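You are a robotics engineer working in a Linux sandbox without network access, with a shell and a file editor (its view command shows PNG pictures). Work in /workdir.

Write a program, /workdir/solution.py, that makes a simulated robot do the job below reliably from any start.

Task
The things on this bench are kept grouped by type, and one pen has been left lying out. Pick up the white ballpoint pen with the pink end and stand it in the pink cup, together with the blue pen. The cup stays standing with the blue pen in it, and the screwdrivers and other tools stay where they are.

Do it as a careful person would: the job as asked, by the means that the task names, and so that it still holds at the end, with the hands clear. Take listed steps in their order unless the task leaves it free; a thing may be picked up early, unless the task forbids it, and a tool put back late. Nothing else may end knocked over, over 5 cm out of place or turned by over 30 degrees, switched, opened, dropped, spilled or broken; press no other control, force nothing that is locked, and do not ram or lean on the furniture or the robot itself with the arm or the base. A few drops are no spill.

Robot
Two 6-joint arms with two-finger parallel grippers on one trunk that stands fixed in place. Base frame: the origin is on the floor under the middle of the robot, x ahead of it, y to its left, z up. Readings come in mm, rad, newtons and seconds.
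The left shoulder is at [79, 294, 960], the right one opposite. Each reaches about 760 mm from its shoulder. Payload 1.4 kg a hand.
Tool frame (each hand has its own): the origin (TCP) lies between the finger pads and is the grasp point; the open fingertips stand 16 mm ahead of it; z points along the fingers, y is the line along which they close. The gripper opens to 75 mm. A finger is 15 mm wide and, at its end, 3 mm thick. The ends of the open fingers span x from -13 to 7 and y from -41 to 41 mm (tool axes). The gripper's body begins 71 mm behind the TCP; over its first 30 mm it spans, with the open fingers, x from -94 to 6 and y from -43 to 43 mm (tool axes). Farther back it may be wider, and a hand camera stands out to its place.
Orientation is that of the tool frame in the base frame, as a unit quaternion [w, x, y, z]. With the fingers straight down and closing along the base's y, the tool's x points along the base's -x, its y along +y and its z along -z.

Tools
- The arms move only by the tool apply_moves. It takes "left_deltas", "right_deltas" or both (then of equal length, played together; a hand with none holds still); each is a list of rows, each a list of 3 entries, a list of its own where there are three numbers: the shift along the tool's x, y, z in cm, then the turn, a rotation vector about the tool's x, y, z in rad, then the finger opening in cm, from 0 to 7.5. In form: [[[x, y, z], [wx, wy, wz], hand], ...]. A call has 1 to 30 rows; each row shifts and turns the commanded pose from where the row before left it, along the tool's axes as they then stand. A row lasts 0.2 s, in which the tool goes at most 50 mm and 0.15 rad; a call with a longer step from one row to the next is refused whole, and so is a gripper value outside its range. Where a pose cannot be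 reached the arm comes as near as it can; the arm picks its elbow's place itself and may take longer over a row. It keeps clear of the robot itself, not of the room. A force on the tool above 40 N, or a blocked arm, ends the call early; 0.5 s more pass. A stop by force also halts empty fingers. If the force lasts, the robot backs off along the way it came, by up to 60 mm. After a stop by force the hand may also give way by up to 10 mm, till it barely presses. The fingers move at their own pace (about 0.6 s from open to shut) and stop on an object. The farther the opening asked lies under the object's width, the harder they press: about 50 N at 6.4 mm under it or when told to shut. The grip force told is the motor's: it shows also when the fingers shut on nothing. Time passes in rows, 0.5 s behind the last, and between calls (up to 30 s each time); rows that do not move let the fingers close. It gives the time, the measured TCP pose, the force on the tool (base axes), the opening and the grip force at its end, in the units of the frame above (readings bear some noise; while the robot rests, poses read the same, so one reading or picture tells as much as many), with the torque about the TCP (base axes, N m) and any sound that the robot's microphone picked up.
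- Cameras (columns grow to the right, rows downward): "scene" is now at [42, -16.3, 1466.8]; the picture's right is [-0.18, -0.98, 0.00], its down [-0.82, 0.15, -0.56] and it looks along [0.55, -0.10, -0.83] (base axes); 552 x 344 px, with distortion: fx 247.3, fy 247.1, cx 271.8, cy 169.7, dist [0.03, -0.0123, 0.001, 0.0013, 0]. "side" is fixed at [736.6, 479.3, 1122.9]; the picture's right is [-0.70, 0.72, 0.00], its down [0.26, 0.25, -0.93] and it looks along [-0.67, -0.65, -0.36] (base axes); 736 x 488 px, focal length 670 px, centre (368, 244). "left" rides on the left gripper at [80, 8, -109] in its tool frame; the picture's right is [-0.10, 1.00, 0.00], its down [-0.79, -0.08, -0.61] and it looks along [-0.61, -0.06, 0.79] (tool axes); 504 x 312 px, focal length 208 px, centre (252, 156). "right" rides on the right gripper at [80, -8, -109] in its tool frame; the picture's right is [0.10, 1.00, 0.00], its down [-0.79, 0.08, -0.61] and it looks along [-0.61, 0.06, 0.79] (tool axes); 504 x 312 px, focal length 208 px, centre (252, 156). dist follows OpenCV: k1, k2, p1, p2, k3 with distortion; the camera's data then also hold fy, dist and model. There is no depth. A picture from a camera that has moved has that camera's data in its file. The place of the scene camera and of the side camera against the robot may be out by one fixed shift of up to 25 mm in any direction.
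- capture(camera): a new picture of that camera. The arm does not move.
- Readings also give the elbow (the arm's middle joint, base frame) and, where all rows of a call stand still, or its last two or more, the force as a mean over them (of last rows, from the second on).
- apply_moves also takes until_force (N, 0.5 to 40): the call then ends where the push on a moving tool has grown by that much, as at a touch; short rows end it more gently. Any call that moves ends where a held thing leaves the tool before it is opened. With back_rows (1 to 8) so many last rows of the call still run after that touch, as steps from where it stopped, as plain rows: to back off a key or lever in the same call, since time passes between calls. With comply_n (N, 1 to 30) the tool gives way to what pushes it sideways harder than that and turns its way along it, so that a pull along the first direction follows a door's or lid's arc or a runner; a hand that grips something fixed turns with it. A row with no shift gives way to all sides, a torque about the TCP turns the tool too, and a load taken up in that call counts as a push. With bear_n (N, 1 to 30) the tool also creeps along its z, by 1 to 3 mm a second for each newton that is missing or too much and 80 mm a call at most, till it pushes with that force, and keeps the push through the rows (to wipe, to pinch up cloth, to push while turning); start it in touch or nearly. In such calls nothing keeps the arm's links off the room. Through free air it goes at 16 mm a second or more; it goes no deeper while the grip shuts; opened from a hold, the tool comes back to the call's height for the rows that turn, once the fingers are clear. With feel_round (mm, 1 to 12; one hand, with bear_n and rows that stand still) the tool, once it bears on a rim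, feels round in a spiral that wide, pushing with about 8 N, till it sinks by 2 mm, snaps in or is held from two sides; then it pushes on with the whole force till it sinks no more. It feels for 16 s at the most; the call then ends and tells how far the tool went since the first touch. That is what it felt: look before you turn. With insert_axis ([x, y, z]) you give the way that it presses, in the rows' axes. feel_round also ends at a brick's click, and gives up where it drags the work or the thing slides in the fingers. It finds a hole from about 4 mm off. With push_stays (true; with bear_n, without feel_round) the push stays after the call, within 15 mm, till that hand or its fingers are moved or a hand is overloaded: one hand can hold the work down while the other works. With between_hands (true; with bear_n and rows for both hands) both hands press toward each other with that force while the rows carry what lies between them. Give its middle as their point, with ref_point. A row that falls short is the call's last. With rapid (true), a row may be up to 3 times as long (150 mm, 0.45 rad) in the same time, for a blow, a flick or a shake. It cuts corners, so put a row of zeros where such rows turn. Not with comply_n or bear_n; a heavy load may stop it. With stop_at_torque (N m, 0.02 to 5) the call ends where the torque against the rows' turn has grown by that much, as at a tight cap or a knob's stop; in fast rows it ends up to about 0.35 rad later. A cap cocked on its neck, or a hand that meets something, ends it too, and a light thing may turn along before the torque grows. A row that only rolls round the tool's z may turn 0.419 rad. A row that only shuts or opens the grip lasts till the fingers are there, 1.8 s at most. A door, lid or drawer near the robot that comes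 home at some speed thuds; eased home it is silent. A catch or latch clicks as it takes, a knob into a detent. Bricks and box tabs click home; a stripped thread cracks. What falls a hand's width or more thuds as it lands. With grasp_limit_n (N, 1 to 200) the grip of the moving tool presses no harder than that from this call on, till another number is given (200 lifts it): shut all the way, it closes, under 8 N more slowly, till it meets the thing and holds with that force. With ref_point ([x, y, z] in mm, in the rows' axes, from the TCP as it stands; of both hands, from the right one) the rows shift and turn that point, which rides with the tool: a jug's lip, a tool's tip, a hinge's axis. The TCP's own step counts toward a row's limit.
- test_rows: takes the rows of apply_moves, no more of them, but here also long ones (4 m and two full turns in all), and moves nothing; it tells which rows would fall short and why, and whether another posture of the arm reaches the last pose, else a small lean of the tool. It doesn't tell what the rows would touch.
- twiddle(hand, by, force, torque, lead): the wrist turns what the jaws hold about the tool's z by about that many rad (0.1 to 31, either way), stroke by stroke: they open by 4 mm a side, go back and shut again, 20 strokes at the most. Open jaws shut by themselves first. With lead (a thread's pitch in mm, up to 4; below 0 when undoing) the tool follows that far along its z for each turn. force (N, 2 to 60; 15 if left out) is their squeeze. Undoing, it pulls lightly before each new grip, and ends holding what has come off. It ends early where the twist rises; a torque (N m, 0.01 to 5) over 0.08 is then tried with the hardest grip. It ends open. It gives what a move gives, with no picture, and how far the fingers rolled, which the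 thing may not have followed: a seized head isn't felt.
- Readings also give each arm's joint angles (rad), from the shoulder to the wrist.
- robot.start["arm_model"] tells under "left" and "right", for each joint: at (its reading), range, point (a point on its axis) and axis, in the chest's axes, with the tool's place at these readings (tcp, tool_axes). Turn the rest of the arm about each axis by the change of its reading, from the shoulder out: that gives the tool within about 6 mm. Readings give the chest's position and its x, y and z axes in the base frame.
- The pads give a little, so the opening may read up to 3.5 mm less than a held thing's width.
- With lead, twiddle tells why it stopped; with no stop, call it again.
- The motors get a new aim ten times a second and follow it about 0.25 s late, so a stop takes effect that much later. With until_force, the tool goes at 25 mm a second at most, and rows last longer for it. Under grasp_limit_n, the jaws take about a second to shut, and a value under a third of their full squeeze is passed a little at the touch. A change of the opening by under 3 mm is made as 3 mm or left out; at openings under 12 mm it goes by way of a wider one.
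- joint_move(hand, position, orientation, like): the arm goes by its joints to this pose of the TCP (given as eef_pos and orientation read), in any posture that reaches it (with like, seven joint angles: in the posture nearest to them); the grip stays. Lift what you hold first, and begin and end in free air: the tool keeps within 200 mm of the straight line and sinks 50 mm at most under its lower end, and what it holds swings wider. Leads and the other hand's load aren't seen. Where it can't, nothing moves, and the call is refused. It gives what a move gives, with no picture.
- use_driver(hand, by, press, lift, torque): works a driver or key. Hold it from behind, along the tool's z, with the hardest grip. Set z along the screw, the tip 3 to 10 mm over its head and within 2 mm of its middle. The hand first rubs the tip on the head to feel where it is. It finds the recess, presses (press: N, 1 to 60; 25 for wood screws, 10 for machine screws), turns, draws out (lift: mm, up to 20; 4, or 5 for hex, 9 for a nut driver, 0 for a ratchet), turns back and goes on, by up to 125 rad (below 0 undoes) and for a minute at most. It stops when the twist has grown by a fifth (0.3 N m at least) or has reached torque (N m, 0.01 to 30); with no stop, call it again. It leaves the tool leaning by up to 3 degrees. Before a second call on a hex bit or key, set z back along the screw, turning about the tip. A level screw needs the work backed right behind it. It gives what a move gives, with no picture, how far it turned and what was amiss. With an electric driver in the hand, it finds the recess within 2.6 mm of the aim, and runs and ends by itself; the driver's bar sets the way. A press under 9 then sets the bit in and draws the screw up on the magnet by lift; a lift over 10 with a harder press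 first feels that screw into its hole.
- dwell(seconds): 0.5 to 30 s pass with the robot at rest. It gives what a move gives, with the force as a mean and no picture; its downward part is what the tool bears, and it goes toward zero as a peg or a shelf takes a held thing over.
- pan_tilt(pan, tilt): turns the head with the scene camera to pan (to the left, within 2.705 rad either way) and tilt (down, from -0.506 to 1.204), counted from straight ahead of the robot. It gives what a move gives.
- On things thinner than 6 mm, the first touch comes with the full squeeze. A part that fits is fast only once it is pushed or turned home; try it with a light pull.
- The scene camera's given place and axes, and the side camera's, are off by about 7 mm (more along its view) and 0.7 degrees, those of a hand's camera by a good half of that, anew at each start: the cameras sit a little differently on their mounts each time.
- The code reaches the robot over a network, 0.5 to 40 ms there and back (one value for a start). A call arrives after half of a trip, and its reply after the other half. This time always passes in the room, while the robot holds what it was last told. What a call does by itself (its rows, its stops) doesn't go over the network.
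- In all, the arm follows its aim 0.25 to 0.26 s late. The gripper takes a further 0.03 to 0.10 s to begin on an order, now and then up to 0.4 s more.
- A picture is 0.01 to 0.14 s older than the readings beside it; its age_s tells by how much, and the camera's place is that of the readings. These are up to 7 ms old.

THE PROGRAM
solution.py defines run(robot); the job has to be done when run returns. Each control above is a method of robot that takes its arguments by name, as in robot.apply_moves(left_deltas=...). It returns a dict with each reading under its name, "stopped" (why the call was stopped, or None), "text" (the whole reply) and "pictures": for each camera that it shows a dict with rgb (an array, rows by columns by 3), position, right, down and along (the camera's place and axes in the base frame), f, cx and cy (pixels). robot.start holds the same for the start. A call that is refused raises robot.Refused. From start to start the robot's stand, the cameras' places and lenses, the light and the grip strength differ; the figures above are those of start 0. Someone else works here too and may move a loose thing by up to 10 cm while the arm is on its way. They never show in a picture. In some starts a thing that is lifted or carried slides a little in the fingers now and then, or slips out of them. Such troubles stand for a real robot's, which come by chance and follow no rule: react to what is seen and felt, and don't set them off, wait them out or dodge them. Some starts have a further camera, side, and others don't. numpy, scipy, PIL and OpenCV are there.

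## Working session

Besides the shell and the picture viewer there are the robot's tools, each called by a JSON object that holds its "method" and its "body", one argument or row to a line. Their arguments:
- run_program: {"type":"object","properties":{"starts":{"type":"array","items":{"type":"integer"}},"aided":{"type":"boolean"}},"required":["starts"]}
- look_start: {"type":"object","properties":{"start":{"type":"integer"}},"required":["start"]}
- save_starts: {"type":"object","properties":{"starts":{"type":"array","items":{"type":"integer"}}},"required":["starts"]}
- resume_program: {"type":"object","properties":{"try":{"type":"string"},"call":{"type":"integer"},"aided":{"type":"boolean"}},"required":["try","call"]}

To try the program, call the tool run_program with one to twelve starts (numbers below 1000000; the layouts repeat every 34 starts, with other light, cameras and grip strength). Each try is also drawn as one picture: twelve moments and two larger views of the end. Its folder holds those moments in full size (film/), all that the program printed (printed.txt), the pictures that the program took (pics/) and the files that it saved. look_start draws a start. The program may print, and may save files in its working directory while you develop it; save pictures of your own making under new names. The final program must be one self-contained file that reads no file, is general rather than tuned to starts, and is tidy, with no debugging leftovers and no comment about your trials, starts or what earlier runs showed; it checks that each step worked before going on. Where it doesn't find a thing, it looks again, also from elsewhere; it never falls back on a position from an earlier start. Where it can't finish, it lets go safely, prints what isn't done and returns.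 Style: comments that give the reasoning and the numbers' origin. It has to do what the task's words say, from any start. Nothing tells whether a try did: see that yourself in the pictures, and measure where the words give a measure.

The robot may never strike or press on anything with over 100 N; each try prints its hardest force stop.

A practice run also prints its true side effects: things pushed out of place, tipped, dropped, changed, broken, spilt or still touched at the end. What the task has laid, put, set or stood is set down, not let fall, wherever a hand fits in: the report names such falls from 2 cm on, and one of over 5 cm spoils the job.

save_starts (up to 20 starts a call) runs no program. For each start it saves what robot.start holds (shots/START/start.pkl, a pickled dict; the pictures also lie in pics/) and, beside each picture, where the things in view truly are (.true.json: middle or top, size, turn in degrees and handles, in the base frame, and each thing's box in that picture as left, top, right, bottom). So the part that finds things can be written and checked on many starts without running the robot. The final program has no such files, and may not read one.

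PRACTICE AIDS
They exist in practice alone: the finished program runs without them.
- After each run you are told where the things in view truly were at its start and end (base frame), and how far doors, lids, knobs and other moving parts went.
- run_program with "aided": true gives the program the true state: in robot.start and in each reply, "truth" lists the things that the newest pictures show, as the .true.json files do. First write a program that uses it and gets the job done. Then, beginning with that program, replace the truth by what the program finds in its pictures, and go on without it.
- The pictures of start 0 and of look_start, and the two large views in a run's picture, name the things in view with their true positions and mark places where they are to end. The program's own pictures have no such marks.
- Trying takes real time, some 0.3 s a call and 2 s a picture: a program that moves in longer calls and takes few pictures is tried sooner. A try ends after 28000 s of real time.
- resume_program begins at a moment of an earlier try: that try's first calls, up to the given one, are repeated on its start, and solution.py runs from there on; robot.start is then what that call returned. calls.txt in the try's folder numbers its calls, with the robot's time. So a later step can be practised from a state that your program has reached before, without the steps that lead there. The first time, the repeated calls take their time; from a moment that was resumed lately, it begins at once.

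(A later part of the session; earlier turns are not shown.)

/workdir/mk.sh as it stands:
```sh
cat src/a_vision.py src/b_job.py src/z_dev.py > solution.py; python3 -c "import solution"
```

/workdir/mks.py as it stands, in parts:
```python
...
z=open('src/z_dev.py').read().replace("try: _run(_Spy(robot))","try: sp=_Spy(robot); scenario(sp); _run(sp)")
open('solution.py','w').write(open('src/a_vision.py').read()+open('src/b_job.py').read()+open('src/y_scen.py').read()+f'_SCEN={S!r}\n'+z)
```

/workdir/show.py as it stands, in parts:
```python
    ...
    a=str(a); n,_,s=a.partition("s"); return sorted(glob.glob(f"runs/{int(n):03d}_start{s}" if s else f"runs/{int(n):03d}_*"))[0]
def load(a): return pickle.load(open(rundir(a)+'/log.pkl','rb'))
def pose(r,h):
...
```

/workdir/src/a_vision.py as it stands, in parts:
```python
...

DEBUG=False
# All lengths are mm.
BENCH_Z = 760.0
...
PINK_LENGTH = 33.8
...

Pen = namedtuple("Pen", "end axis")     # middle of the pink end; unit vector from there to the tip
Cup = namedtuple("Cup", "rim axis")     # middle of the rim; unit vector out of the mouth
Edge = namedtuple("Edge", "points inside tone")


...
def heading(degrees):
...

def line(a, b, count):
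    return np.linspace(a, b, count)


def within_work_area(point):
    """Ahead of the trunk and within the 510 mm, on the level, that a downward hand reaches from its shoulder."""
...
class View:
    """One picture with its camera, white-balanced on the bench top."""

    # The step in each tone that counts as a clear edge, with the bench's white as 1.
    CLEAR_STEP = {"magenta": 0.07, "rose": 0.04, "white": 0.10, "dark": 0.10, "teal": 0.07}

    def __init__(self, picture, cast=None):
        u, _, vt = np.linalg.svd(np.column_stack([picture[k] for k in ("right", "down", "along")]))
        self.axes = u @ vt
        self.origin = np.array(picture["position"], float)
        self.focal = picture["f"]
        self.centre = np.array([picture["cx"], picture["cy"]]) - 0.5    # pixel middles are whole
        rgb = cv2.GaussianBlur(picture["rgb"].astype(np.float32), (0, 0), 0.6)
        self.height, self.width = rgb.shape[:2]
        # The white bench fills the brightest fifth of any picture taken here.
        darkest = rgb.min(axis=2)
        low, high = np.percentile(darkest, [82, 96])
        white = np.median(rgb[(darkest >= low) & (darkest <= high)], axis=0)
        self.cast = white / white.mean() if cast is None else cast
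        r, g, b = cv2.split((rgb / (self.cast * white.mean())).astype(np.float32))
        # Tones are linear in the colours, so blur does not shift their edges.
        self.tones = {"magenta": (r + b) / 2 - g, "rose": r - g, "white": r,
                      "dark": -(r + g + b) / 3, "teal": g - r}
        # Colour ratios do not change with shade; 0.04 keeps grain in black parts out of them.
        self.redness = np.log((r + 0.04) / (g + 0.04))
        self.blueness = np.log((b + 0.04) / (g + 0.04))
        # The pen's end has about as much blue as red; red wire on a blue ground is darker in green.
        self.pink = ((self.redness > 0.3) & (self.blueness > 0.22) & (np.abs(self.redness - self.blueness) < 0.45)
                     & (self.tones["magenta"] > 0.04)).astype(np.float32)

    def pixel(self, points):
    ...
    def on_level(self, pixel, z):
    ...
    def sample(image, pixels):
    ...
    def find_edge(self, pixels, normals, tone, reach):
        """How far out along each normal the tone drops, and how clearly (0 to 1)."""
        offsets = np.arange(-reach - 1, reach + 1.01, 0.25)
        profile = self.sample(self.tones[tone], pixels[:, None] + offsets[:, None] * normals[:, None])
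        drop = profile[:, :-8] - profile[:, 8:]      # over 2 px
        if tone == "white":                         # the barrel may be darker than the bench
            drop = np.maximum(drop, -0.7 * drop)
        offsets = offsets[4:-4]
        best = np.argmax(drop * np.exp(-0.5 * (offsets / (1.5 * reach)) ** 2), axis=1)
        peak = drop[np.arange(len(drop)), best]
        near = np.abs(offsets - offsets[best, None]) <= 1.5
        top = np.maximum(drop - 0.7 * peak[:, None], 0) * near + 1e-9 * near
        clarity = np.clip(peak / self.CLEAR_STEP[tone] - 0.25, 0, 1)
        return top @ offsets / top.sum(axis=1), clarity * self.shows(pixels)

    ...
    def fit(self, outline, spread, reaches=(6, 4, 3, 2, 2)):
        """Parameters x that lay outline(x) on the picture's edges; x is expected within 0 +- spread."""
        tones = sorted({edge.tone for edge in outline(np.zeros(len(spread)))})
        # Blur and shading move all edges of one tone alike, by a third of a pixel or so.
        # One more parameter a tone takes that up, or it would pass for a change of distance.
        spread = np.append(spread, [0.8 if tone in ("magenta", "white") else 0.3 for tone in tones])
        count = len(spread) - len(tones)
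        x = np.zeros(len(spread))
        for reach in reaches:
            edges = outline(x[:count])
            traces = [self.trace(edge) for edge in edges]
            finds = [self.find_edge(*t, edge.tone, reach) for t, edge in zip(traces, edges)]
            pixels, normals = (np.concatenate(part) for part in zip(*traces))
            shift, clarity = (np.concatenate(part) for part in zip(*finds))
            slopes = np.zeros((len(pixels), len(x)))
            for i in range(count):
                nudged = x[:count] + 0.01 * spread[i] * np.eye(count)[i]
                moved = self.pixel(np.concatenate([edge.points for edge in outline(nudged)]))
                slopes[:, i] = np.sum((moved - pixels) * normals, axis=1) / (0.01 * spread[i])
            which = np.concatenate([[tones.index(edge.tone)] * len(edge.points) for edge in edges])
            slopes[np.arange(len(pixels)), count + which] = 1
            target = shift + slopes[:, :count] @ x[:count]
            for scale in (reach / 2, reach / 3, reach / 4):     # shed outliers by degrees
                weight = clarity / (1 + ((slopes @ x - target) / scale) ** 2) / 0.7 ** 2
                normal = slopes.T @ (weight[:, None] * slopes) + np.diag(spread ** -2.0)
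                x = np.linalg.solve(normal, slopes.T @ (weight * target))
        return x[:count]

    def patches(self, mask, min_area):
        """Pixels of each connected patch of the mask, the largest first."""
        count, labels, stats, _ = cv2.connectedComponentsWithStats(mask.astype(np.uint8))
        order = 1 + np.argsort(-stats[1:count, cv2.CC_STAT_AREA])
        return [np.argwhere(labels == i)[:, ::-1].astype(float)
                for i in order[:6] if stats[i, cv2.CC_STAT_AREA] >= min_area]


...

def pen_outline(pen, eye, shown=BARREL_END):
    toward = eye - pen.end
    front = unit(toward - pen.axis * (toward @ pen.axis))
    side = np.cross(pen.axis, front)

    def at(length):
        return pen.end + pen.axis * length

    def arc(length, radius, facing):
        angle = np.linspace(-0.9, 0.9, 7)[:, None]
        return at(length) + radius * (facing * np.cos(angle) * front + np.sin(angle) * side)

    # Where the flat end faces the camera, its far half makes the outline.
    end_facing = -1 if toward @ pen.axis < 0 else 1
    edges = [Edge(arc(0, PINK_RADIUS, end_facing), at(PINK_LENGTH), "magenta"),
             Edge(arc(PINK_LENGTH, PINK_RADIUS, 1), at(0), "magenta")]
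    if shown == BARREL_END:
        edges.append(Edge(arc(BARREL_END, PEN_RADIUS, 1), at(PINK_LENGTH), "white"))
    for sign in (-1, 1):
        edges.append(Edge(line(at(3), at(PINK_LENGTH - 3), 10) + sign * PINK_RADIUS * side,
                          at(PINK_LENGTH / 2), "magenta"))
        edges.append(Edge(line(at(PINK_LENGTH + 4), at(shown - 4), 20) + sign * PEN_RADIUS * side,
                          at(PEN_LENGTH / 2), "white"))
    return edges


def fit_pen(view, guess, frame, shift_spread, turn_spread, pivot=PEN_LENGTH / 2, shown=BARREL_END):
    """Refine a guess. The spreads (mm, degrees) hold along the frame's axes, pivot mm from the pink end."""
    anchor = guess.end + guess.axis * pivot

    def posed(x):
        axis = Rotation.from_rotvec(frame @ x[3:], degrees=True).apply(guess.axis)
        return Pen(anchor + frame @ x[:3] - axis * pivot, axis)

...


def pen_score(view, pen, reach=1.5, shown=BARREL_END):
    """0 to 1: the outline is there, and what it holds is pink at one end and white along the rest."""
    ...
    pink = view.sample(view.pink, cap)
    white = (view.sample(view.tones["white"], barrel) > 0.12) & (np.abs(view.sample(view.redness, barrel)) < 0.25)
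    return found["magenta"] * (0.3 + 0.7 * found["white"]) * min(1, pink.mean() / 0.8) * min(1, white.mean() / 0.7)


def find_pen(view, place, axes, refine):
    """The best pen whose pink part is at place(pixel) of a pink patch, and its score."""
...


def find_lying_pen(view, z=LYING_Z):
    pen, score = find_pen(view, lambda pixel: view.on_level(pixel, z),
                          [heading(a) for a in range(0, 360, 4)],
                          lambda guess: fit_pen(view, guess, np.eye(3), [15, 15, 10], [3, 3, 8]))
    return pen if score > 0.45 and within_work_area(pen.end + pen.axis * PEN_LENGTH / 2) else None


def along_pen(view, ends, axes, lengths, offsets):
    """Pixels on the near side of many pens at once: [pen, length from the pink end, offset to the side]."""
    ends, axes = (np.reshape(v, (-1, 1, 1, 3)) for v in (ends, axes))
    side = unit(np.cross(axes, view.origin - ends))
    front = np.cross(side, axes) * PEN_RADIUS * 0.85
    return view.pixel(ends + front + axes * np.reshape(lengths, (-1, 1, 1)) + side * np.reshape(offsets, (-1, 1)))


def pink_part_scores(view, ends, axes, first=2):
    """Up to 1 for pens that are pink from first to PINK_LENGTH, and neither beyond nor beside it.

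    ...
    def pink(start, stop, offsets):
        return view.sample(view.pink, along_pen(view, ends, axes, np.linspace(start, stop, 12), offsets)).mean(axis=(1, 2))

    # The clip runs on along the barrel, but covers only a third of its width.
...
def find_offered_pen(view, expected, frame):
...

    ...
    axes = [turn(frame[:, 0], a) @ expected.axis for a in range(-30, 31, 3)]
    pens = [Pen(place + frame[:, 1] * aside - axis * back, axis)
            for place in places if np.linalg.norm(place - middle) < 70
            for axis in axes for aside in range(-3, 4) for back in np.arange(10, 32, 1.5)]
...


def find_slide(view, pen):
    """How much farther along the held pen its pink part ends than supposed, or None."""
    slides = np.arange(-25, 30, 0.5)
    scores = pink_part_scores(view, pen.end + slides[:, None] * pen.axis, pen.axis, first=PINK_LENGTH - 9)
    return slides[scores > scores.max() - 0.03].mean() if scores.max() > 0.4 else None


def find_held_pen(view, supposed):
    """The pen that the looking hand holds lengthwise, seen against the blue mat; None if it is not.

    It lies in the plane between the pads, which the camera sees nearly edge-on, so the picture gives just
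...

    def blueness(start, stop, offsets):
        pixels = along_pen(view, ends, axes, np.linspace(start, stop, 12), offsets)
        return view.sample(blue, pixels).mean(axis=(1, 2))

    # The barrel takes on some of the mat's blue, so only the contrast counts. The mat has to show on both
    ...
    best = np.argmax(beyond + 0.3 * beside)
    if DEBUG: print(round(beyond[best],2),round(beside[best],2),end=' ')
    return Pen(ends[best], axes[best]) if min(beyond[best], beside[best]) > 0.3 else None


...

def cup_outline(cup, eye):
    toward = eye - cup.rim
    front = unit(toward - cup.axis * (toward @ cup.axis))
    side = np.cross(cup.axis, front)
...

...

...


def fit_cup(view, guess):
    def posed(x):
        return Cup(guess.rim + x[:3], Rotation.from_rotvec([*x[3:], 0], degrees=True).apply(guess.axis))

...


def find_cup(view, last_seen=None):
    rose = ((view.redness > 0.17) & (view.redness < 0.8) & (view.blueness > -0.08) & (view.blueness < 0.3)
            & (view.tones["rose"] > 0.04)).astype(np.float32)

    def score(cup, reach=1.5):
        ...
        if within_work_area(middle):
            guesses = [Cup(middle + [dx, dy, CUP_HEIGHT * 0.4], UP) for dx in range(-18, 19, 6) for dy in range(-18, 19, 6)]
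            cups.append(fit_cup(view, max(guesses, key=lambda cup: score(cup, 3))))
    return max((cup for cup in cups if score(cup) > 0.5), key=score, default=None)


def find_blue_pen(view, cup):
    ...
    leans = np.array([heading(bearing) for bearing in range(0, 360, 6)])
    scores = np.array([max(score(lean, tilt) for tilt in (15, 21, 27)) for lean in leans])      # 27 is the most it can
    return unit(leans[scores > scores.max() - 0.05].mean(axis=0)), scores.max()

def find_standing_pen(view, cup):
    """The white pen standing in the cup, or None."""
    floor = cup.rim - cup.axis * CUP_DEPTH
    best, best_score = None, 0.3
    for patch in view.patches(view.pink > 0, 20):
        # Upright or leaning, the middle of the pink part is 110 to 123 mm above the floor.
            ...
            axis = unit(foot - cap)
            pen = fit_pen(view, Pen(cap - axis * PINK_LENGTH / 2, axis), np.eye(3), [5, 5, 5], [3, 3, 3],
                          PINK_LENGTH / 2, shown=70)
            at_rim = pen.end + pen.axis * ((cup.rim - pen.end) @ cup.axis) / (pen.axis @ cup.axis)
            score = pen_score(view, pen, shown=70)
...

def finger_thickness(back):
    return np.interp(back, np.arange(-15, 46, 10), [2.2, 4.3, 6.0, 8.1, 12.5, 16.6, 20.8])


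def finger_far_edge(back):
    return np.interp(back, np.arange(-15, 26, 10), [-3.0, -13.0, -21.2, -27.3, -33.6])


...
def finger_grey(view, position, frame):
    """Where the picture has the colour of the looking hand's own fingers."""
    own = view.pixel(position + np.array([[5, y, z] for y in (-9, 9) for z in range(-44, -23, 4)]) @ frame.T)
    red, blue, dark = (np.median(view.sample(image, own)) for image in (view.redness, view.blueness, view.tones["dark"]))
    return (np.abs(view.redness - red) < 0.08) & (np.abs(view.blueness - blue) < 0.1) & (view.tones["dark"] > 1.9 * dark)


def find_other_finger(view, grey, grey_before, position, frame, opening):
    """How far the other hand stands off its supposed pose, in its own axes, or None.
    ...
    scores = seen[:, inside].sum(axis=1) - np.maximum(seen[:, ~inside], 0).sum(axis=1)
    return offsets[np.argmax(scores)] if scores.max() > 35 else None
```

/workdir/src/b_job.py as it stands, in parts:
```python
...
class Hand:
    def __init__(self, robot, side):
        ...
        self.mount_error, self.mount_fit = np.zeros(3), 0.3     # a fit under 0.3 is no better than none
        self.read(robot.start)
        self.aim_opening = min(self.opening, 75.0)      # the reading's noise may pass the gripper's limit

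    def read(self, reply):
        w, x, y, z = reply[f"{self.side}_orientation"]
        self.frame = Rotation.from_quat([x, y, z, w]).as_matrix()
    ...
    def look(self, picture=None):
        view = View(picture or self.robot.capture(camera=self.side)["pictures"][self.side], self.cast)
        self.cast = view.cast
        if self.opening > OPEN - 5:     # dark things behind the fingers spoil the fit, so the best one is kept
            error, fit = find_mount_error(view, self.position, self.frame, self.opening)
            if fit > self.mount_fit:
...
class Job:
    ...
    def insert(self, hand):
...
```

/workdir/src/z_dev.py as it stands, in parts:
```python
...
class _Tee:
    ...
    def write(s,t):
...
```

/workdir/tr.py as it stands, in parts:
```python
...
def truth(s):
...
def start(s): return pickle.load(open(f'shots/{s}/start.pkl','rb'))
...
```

View /workdir/v/a.png

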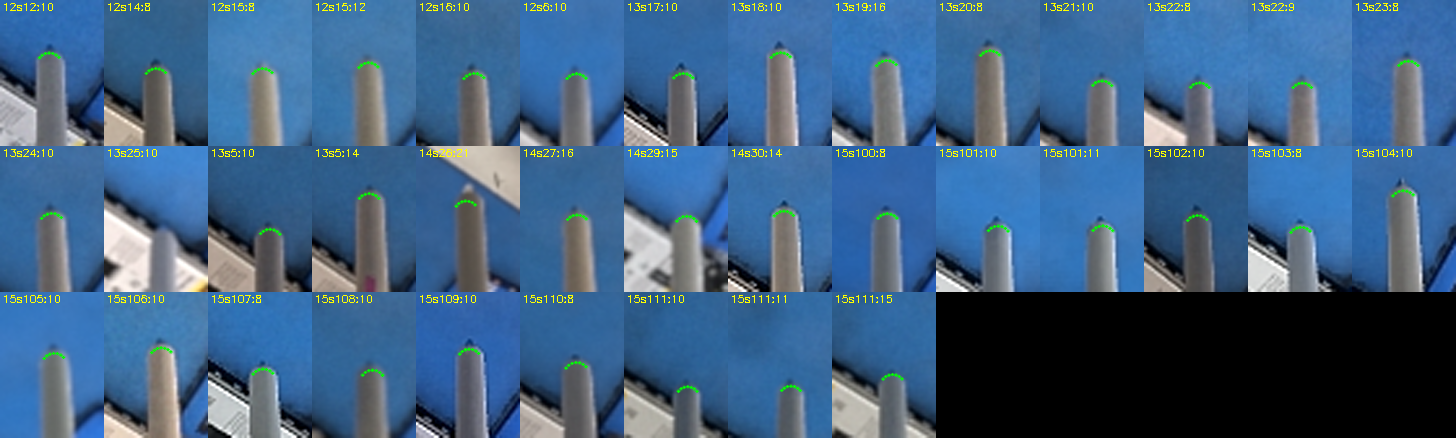

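```bash
cd /workdir; python3 - <<'E'
p='src/a_vision.py'; s=open(p).read()
s=s.replace("    if DEBUG: print(round(beyond[best],2),round(beside[best],2),end=' ')\n","").replace("DEBUG=False\n","")
s=s.replace('''    return slides[scores > scores.max() - 0.03].mean() if scores.max() > 0.4 else None
''','''    if scores.max() < 0.4:
        return None
    rough = slides[scores > scores.max() - 0.03].mean()
    # Where the pink fades out shifts with the light; the step in brightness there does not.
    lengths = PINK_LENGTH + rough + np.arange(-8, 8.1, 0.25)
    profiles = view.sample(view.tones["green"], along_pen(view, pen.end, pen.axis, lengths, np.arange(-3, 4)))[0]
    rise = (profiles[12:] - profiles[:-12]).mean(axis=1)
    return np.average(lengths[6:-6], weights=np.maximum(rise - 0.6 * rise.max(), 0) + 1e-9) - PINK_LENGTH
''').replace('"teal": g - r}','"green": g}').replace(', "teal": 0.07}','}')
open(p,'w').write(s)
E
grep -n '"teal"\|tones\["green' src/*.py; cat > t16.py <<'E'
import sys,glob,pickle; sys.path.insert(0,'src')
from show import *
for d in sorted(glob.glob('runs/01[235]_*')):
    o=[];ref=None
    for i,c in enumerate(pickle.load(open(d+'/log.pkl','rb'))):
        for n,old,org,a in c['finds']:
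            if n=='find_slide' and old is not None:
                v=View(c['pic'],c['cast']); v.origin=org; new=find_slide(v,Pen(*a[0]))
                if any(f[0]=='find_held_pen' for f in c['finds']): ref=new-old; o.append(f'M({ref:.1f})')
                elif ref is None: o.append(f'G({new-old:.1f})')
                else: o.append(f'{old:.1f}>{new-ref:.1f}')
    print(d[6:].replace('_start','s'),*o)
E
python3 t16.py
```

```text
src/a_vision.py:290:    profiles = view.sample(view.tones["green"], along_pen(view, pen.end, pen.axis, lengths, np.arange(-3, 4)))[0]
12s12 G(0.6) M(1.2) 1.0>0.1 0.0>-0.1 0.8>-0.1 0.2>-0.4 1.0>0.1 0.8>0.1
12s14 G(0.4) M(1.2) -0.8>-0.1 -0.2>0.2 -0.5>-0.2 0.2>0.0 0.8>0.5
12s15 G(0.5) M(2.1) 2.8>1.6 M(1.6) 1.2>0.5 1.2>0.7 1.8>0.8 1.8>1.1 1.8>1.4
12s16 G(0.3) M(0.2) -1.0>-0.2 -1.0>-0.2 -1.0>-0.3 -0.5>-0.4 -1.0>-0.3
12s5
12s6 G(0.7) M(1.1) -0.8>-0.2 0.0>0.4 0.0>0.0 -0.2>-0.3 0.2>0.2 0.0>0.0
13s17 G(0.7) M(0.7) -1.2>-0.9 -1.5>-0.7 -1.0>-0.2 -0.2>-0.4 -0.2>-0.2
13s18 G(0.6) M(0.3) 0.8>0.7 0.5>0.7 0.0>0.7 0.2>0.6 0.0>0.4
13s19 G(0.6) M(0.9) 0.2>0.2 0.0>-0.1 -0.2>-0.4 0.0>-0.2 -0.8>-0.6
13s20 G(0.8) M(1.7) 1.0>-0.0 0.5>0.3 0.0>0.1 0.2>0.3 0.8>0.3
13s21 G(0.3) M(0.6) -0.5>-0.4 -0.2>-0.0 -0.8>-0.6 0.0>-0.1 0.0>-0.0
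13s22 G(0.5) M(1.8) M(1.5) -1.5>-1.2 -0.2>-0.3 -0.2>-0.8 -0.2>-0.5 -1.2>-1.2
13s23 G(0.5) M(1.4) -0.2>-0.4 -0.5>-0.1 0.0>-0.1 0.2>-0.1 0.2>-0.1
13s24 G(0.5) M(1.1) -0.8>-0.2 -0.8>0.1 -0.5>-0.2 0.2>0.2 -0.2>-0.2
13s25 G(0.3) M(1.5) 0.5>0.4 1.0>0.8 0.5>0.3 1.2>1.1 1.0>0.9
13s5 G(0.6) M(0.8) 2.5>3.2 M(2.0) 0.8>0.0 0.8>0.0 0.5>-0.1 0.5>-0.2 0.5>-0.1
15s100 G(0.6) M(1.5) 0.2>0.2 0.0>-0.0 0.0>-0.0 0.0>0.1 0.5>0.4 0.2>-0.2 0.2>-0.1
15s101 G(0.5) M(1.5) M(1.1) -0.8>-0.5 -0.2>0.0 -0.2>-0.4 -0.5>-0.5 -0.5>-0.0
15s102 G(0.8) M(0.9) 1.8>1.3 2.0>1.8 1.8>1.5 2.0>1.8 1.8>1.4
15s103 G(0.7) M(0.8) 0.8>1.4 0.2>1.0 0.8>1.1 0.8>1.1 1.0>1.2
15s104 G(0.8) M(0.6) 0.8>0.9 1.0>0.9 0.2>0.6 0.0>1.0 0.8>0.8
15s105 G(0.4) M(1.7) 0.2>-0.1 0.5>0.1 0.8>0.1 0.8>0.2 0.8>0.2
15s106 G(0.2) M(0.8) -0.2>0.3 0.0>0.3 -0.5>0.1 0.5>0.2 0.5>0.4
15s107 G(0.6) M(0.8) -0.8>0.0 -1.0>-0.2 -0.5>0.2 -1.0>-0.3 -0.2>-0.2
15s108 G(0.6) M(1.3) 0.0>0.2 -0.5>-0.2 1.8>1.6 -0.5>-0.5 0.0>0.1
15s109 G(0.3) M(0.2) -0.2>-0.1 0.0>0.1 -0.2>-0.1 -0.5>-0.5 -0.5>-0.5
15s110 G(0.7) M(0.2) -0.2>-0.3 0.2>0.4 0.0>0.0 -0.2>0.1 1.5>1.6
15s111 G(0.5) M(1.0) M(1.2) 2.2>2.0 M(1.4) 2.0>1.6 1.8>1.7 1.5>1.0 2.0>1.4 1.8>1.3
```

```bash
cd /workdir; cat > t17.py <<'E'
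import sys,glob,pickle; sys.path.insert(0,'src')
from show import *
for r in ('15s102','15s108','15s110','15s111','15s103','13s22'):
    o=[]
    for i,c in enumerate(load(r)):
        if any(f[0]=='find_slide' for f in c['finds']) and c['cam']=='left':
            p,R=pose(c['r'],'left'); o.append(str((R.T@(np.array(c['pic']['position'])-p)-[80,8,-109]).round(1)))
    print(r,*o)
E
python3 t17.py; grep -n -A3 "capture" runs/015_start110/calls.txt | head -8; cat runs/015_start110/pics/$(ls runs/015_start110/pics | grep json | tail -1)
```

```text
15s102 [-0.1 -0.4 -0.5] [ 0.2 -0.3 -0.6] [ 0.3 -0.2 -0.5] [ 0.1 -0.5 -0.5] [ 0.3 -0.4 -0.6] [-0.1 -0.3 -0.6]
15s108 [ 0.  -0.  -0.7] [ 0.3  0.1 -0.4] [-0.   0.2 -0.7] [ 0.6 -0.2 -0.5] [-0.2 -0.3 -0.8] [ 0.4  0.2 -0.6]
15s110 [ 0.3  0.3 -0.7] [ 0.1 -0.1 -0.8] [ 0.4  0.1 -0.5] [ 0.2  0.1 -0.7] [ 0.4  0.5 -0.5] [ 0.1  0.1 -0.5]
15s111 [ 0.1 -0.4  0.1] [-0.2 -0.1 -0.6] [ 0.1 -0.5 -0.3] [ 0.2 -0.2 -0.4] [ 0.5 -0.1 -0.4] [ 0.1 -0.4 -0.4] [ 0.1 -0.1 -0.7] [ 0.1 -0.3 -0.4] [-0.   0.3 -0.4]
15s103 [-0.  -0.6 -0.4] [ 0.   0.  -0.4] [ 0.2 -0.6 -0.4] [ 0.1 -0.7 -0.5] [-0.1 -0.3 -0.3] [-0.1 -0.3 -0.3]
13s22 [-0.4 -0.2 -0.6] [ 0.4 -0.2 -0.6] [-0.  -0.2 -0.2] [-0.  -0.9  0.2] [ 0.3 -0.  -0.4] [ 0.3 -0.5 -0.1] [-0.2 -0.2 -0.4]
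7:7 6.9 s capture
8-8 8.7 s apply_moves
9:9 8.8 s capture
10-10 10.4 s apply_moves
11:11 10.4 s capture
12-12 12.2 s apply_moves
13-13 12.9 s apply_moves
14-14 13.7 s apply_moves
{"position": [188.3, -219.3, 1114.4], "right": [-0.0893, 0.9958, 0.0199], "down": [0.7732, 0.0567, 0.6317], "along": [0.6278, 0.0719, -0.775], "f": 208.0, "cx": 252.0, "cy": 156.0, "age_s": 0.016}
```

```bash
cd /workdir; cat > t16.py <<'E'
import sys,glob,pickle; sys.path.insert(0,'src')
from show import *
for d in sorted(glob.glob('runs/01[235]_*')):
    o=[];ref=None;eye=None
    for i,c in enumerate(pickle.load(open(d+'/log.pkl','rb'))):
        for n,old,org,a in c['finds']:
            if n=='find_slide' and old is not None and c['cam']=='left':
                v=View(c['pic'],c['cast']); p,R=pose(c['r'],'left')
                if eye is None: eye=R.T@(org-p),R.T@v.axes
                v.origin=p+R@eye[0]; v.axes=R@eye[1]
                new=find_slide(v,Pen(*a[0]))
                if any(f[0]=='find_held_pen' for f in c['finds']): ref=new-old; o.append(f'M')
                else: o.append(f'{new-ref:.1f}')
    print(d[6:].replace('_start','s'),*o,end=' | ')
E
python3 t16.py
```

```text
12s12 M -0.0 0.1 0.0 -0.0 0.0 -0.1 | 12s14 M -0.1 -0.0 -0.0 -0.1 -0.1 | 12s15 M 1.3 M 1.0 1.0 1.1 1.0 1.0 | 12s16 M -0.3 -0.3 -0.3 -0.2 -0.3 | 12s5 | 12s6 M -0.1 -0.1 -0.1 -0.1 -0.1 -0.0 | 13s17 M -0.1 -0.1 -0.1 -0.1 -0.1 | 13s18 M 0.1 0.2 0.2 0.1 0.1 | 13s19 M -0.1 -0.0 -0.1 -0.1 -0.2 | 13s20 M 0.2 0.2 0.2 0.2 0.2 | 13s21 M -0.4 -0.3 -0.4 -0.4 -0.3 | 13s22 M M -0.4 -0.4 -0.4 -0.4 -0.3 | 13s23 M 0.0 0.1 0.1 0.0 0.2 | 13s24 M -0.0 -0.0 -0.1 -0.0 -0.1 | 13s25 M 0.9 1.0 0.9 0.9 0.8 | 13s5 M 3.3 M 0.1 -0.0 0.0 -0.0 -0.1 | 15s100 M -0.1 -0.1 -0.1 -0.0 -0.1 -0.1 -0.0 | 15s101 M M -0.2 -0.2 -0.2 -0.2 -0.2 | 15s102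 M 1.2 1.3 1.3 1.3 1.2 | 15s103 M 0.8 0.8 0.9 0.9 0.9 | 15s104 M 0.5 0.5 0.5 0.6 0.5 | 15s105 M 0.0 0.0 0.0 0.1 0.1 | 15s106 M 0.2 0.2 0.1 0.0 -0.0 | 15s107 M -0.3 -0.2 -0.2 -0.2 -0.3 | 15s108 M -0.2 -0.2 -0.1 -0.2 -0.3 | 15s109 M 0.2 0.1 0.2 0.1 0.2 | 15s110 M -0.2 -0.2 -0.2 -0.2 1.5 | 15s111 M M 1.7 M 1.3 1.3 1.4 1.4 1.3 | 
```

```bash
cd /workdir; python3 - <<'E'
p='src/b_job.py'; s=open(p).read()
s=s.replace('''        self.read(robot.start)
        self.aim_opening''','''        self.read(robot.start)
        # One fixed link from tool to camera keeps the readings' noise out of what is seen of a held pen.
        view = View(robot.start["pictures"][side])
        self.eye, self.eye_axes = self.frame.T @ (view.origin - self.position), self.frame.T @ view.axes
        self.aim_opening''')
s=s.replace('''        self.cast = view.cast
''','''        self.cast = view.cast
        view.origin, view.axes = self.position + self.frame @ self.eye, self.frame @ self.eye_axes
''')
open(p,'w').write(s)

p='src/a_vision.py'; s=open(p).read()
old=s[:s.index('Pen = namedtuple')]
new='''"""Stand the white ballpoint pen in the pink cup, beside the blue pen.

A lying pen can only be picked crosswise, and a hand that holds it so cannot stand it upright without
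sweeping its body through the things on the bench. So one hand picks it up and offers its pink end; the
other takes that end lengthwise and lowers the pen, tip first, into the cup from above.

The hands truly lie centimetres from their readings, but each hand's camera errs with its hand. Every fine
move is therefore aimed by the camera of the hand that makes it, and checked there before the next one.
Lengths are mm and angles degrees, unless a comment says otherwise.
"""
from collections import namedtuple

import cv2
import numpy as np
from scipy.spatial.transform import Rotation

# Measured sizes of the bench and the things. Their places are always taken from the pictures.
BENCH_Z = 760.0
PEN_LENGTH = 140.0
PEN_RADIUS = 4.6        # of the white barrel
PINK_RADIUS = 4.9
PINK_LENGTH = 33.8      # the clip runs on to 60
BARREL_END = 127.0      # from the pink end to where the tip's cone begins
LYING_Z = BENCH_Z + 8   # a lying pen's middle: 3 for the mat and its own radius
CUP_HEIGHT = 60.0
CUP_DEPTH = 56.0
RIM_RADIUS = 25.8       # outside
MOUTH_RADIUS = 22.6     # inside
FOOT_RADIUS = 19.9

UP = np.array([0.0, 0.0, 1.0])
SHOULDER = np.array([79.0, 294.0, 960.0])       # the left one; the right one mirrors it

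'''
s=s.replace(old,new)
s=s.replace('''Edge = namedtuple("Edge", "points inside tone")
''','''Edge = namedtuple("Edge", "points inside tone")     # a curve; a point on its inner side; the tone that is higher there
''')
s=s.replace('''def line(a, b, count):
    return np.linspace(a, b, count)


''','')
import re
s=re.sub(r'(?<![A-Za-z_])line\(','np.linspace(',s)
s=s.replace('''    """One picture with its camera, white-balanced on the bench top."""
''','''    """One picture with its camera, white-balanced on the bench top.

    The head camera's slight distortion is left out: it only tells a hand where to begin looking.
    """
''')
s=s.replace('''        u, _, vt = np.linalg.svd(np.column_stack([picture[k] for k in ("right", "down", "along")]))
        self.axes = u @ vt
''','''        u, _, vt = np.linalg.svd(np.column_stack([picture[k] for k in ("right", "down", "along")]))
        self.axes = u @ vt      # the given axes are rounded; this squares them up
''')
s=s.replace('''        rgb = cv2.GaussianBlur(picture["rgb"].astype(np.float32), (0, 0), 0.6)
''','''        rgb = cv2.GaussianBlur(picture["rgb"].astype(np.float32), (0, 0), 0.6)      # against the grain
''')
s=s.replace('''        # The white bench fills the brightest fifth of any picture taken here.
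''','''        # The white bench fills the brightest fifth of any picture taken here; the top 4 % may be glints.
        # A camera keeps its colour cast, so one that is known from a view of the whole bench can be given.
''')
s=s.replace('''        """How far out along each normal the tone drops, and how clearly (0 to 1)."""
''','''        """How far out along each normal the tone drops (pixels, up to reach), and how clearly (0 to 1)."""
''')
s=s.replace('''        best = np.argmax(drop * np.exp(-0.5 * (offsets / (1.5 * reach)) ** 2), axis=1)
''','''        best = np.argmax(drop * np.exp(-0.5 * (offsets / (1.5 * reach)) ** 2), axis=1)      # nearer edges first
''')
s=s.replace('''        top = np.maximum(drop - 0.7 * peak[:, None], 0) * near + 1e-9 * near
''','''        top = np.maximum(drop - 0.7 * peak[:, None], 0) * near + 1e-9 * near    # its centroid is finer than a pixel
''')
s=s.replace('''            for scale in (reach / 2, reach / 3, reach / 4):     # shed outliers by degrees
''','''            # Least squares that sheds outliers by degrees; a clear edge point is good to 0.7 px.
            for scale in (reach / 2, reach / 3, reach / 4):
''')
s=s.replace('''        """Pixels of each connected patch of the mask, the largest first."""''','''        """Pixels of the six largest connected patches of the mask; the rest are specks."""''')
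s=s.replace('''def pen_outline(pen, eye, shown=BARREL_END):
''','''def pen_outline(pen, eye, shown=BARREL_END):
    """The pen's edges as seen from eye, from its pink end as far as shown."""
''')
s=s.replace('''    """Refine a guess. The spreads (mm, degrees) hold along the frame's axes, pivot mm from the pink end."""''','''    """Refine a guess. It is off by about the spreads (base axes), at the point pivot mm from the pink end."""''')
s=s.replace("def fit_pen(view, guess, frame, shift_spread,","def fit_pen(view, guess, shift_spread,").replace("Rotation.from_rotvec(frame @ x[3:], degrees=True).apply(guess.axis)","Rotation.from_rotvec(x[3:], degrees=True).apply(guess.axis)").replace("anchor + frame @ x[:3] -","anchor + x[:3] -")
s=s.replace('''    white = (view.sample(view.tones["white"], barrel) > 0.12) & (np.abs(view.sample(view.redness, barrel)) < 0.25)
    return found''','''    white = (view.sample(view.tones["white"], barrel) > 0.12) & (np.abs(view.sample(view.redness, barrel)) < 0.25)
    # The barrel's edges count less, as they fade on the white bench; glints and the clip spoil a few samples.
    return found''')
old=s[s.index('def find_pen('):s.index('def along_pen')]
new='''def find_lying_pen(view, z=LYING_Z):
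    """The white pen lying at about that height, or None."""
    best, best_score = None, 0.45       # a pen in plain view scores over 0.8
    for patch in view.patches(view.pink > 0, 8):
        middle = view.on_level(patch.mean(axis=0), z)
        guesses = [Pen(middle - heading(a) * PINK_LENGTH / 2, heading(a)) for a in range(0, 360, 4)]
        guesses.sort(key=lambda guess: -pen_score(view, guess, reach=3))
        for guess in guesses[:3]:
            # The spreads are those of the camera's own pose, and for the bearing two steps of the search.
            pen = fit_pen(view, guess, [15, 15, 10], [3, 3, 8])
            score = pen_score(view, pen)
            if score > best_score and within_work_area(pen.end + pen.axis * PEN_LENGTH / 2):
                best, best_score = pen, score
    return best


'''
s=s.replace(old,new)
s=s.replace('''        return view.sample(view.pink, along_pen(view, ends, axes, np.linspace(start, stop, 12), offsets)).mean(axis=(1, 2))
''','''        pixels = along_pen(view, ends, axes, np.linspace(start, stop, 12), offsets)
        return view.sample(view.pink, pixels).mean(axis=(1, 2))
''')
s=s.replace('''    pens = [Pen(place + frame[:, 1] * aside - axis * back, axis)
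''','''    # The clip, if it shows, draws the patch's middle up to 3 mm aside and up to 15 mm down the pen.
    # Two hands' readings disagree by less than 70 mm; a patch farther off is something else.
    pens = [Pen(place + frame[:, 1] * aside - axis * back, axis)
''')
s=s.replace('''    slides = np.arange(-25, 30, 0.5)
''','''    slides = np.arange(-25, 30, 0.5)        # any farther, and it would have left the pads
''')
s=s.replace('''    rise = (profiles[12:] - profiles[:-12]).mean(axis=1)
''','''    rise = (profiles[12:] - profiles[:-12]).mean(axis=1)        # over 3 mm
''')
s=s.replace('''    return Pen(ends[best], axes[best]) if min(beyond[best], beside[best]) > 0.3 else None
''','''    return Pen(ends[best], axes[best]) if min(beyond[best], beside[best]) > 0.3 else None      # 0.8 when clear
''')
s=s.replace('''    """The pen that the looking hand holds lengthwise, seen against the blue mat; None if it is not.
''','''    """The pen that the looking hand holds lengthwise, or None if its end does not show against the blue mat.
''')
s=s.replace('''def cup_outline(cup, eye):
''','''def cup_outline(cup, eye):
    """The cup's edges as seen from eye: far rim, foot, near lip and both flanks."""
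''')
s=s.replace('''def fit_cup(view, guess):
    def posed''','''def fit_cup(view, guess):
    """Refine a guess. The cup is upright, but the camera's pose errs, so it may seem to lean."""
    def posed''')
s=s.replace('''def find_cup(view, last_seen=None):
    rose =''','''def find_cup(view, last_seen=None):
    """The pink cup, or None."""
    # It is less blue than the pen's end, and bluer than wood, brass and tape.
    rose =''')
s=s.replace('''            guesses = [Cup(middle + [dx, dy, CUP_HEIGHT * 0.4], UP) for dx in range(-18, 19, 6) for dy in range(-18, 19, 6)]
''','''            # The patch may be any part of the wall, so the cup's axis is sought within its radius.
            guesses = [Cup(middle + [dx, dy, CUP_HEIGHT * 0.4], UP)
                       for dx in range(-18, 19, 6) for dy in range(-18, 19, 6)]
''')
s=s.replace('''    return max((cup for cup in cups if score(cup) > 0.5), key=score, default=None)
''','''    # Half of the outline has to show; pens and fingers may hide the rest.
    return max((cup for cup in cups if score(cup) > 0.5), key=score, default=None)
''')
s=s.replace('''    scores = np.array([max(score(lean, tilt) for tilt in (15, 21, 27)) for lean in leans])      # 27 is the most it can
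''','''    # The cup lets it lean by 27 degrees at the most.
    scores = np.array([max(score(lean, tilt) for tilt in (15, 21, 27)) for lean in leans])
''')
s=s.replace('''    best, best_score = None, 0.3
    for patch in view.patches(view.pink > 0, 20):''','''    best, best_score = None, 0.3        # less than for a lying pen: the blue one may hide some of it
    for patch in view.patches(view.pink > 0, 20):''')
s=s.replace('''            pen = fit_pen(view, Pen(cap - axis * PINK_LENGTH / 2, axis), np.eye(3), [5, 5, 5], [3, 3, 3],
                          PINK_LENGTH / 2, shown=70)
''','''            # Its upper 70 mm stand above the rim.
            pen = fit_pen(view, Pen(cap - axis * PINK_LENGTH / 2, axis), [5, 5, 5], [3, 3, 3],
                          pivot=PINK_LENGTH / 2, shown=70)
''')
s=s.replace('''def finger_thickness(back):
''','''def finger_thickness(back):
    """A finger's thickness (tool y) that far behind the TCP, as measured on its silhouette."""
''')
s=s.replace('''def finger_far_edge(back):
''','''def finger_far_edge(back):
    """Tool x of the wedge-shaped pad's edge on the side away from the camera; the near edge lies at x = 5."""
''')
s=s.replace('''    own = view.pixel(position + np.array([[5, y, z] for y in (-9, 9) for z in range(-44, -23, 4)]) @ frame.T)
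    red, blue, dark = (np.median(view.sample(image, own)) for image in (view.redness, view.blueness, view.tones["dark"]))
    return (np.abs(view.redness - red) < 0.08) & (np.abs(view.blueness - blue) < 0.1) & (view.tones["dark"] > 1.9 * dark)
''','''    own = view.pixel(position + np.array([[5, y, z] for y in (-9, 9) for z in range(-44, -23, 4)]) @ frame.T)
    darkness = view.tones["dark"]
    red, blue, dark = (np.median(view.sample(image, own)) for image in (view.redness, view.blueness, darkness))
    # The same hue, and less than twice as bright: a finger that faces the light is paler.
    return (np.abs(view.redness - red) < 0.08) & (np.abs(view.blueness - blue) < 0.1) & (darkness > 1.9 * dark)
''')
s=s.replace('''    return offsets[np.argmax(scores)] if scores.max() > 35 else None''','''    return offsets[np.argmax(scores)] if scores.max() > 35 else None    # 35 points: the wedge's first 9 mm''')
open(p,'w').write(s)
E
grep -n "fit_pen(" src/a_vision.py; python3 - <<'E'
import numpy as np,sys; sys.path.insert(0,'/workdir/src')
from a_vision import *
x, z = (grid.ravel() for grid in np.mgrid[-36:14:1.5, -12:24:1.5])
inside = (x < 5) & (z < 15.5) & (x > finger_far_edge(-z))
print([(d,int((inside&(z>15.5-d)).sum())) for d in (6,7,8,9,10)])
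E
sh mk.sh; cat mk.sh; awk 'length>120{print FILENAME": "FNR": "length}' src/a_vision.py src/b_job.py
cat > t6.py <<'E'
import sys,time; sys.path.insert(0,'src')
from a_vision import *
from tr import *
R={k:[] for k in('right','left','scene')}
for s in range(0,40):
  T=truth(s); pc=np.array(T['ballpoint pen']['centre'])+[0,0,.5]; cc=pc+[59,157,51.5]; r=start(s)
  for k in R:
    v=View(r['pictures'][k]); pen=find_lying_pen(v); cup=find_cup(v)
    R[k].append((np.linalg.norm(pen.end+70*pen.axis-pc) if pen else np.nan, pen_score(v,pen) if pen else np.nan, np.linalg.norm(cup.rim-cc) if cup else np.nan, bool(cup and find_standing_pen(v,cup))))
for k,a in R.items():
    a=np.array(a,float); print(k,'pen found',np.isfinite(a[:,0]).sum(),'max err',np.nanmax(a[:,0]).round(),'score pct',np.nanpercentile(a[:,1],[0,10,50]).round(2),'cup found',np.isfinite(a[:,2]).sum(),'max err',np.nanmax(a[:,2]).round(),'standing',a[:,3].sum())
E
python3 t6.py
```

```text
208:def fit_pen(view, guess, shift_spread, turn_spread, pivot=PEN_LENGTH / 2, shown=BARREL_END):
240:            pen = fit_pen(view, guess, [15, 15, 10], [3, 3, 8])
419:            pen = fit_pen(view, Pen(cap - axis * PINK_LENGTH / 2, axis), [5, 5, 5], [3, 3, 3],
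[(6, 26), (7, 35), (8, 35), (9, 45), (10, 56)]
cat src/a_vision.py src/b_job.py src/z_dev.py > solution.py; python3 -c "import solution"
src/b_job.py: 391: 125
right pen found 37 max err 37.0 score pct [0.56 0.71 1.  ] cup found 40 max err 42.0 standing 0.0
left pen found 34 max err 32.0 score pct [0.5  0.79 1.  ] cup found 40 max err 24.0 standing 0.0
scene pen found 40 max err 35.0 score pct [1. 1. 1.] cup found 39 max err 33.0 standing 0.0
```

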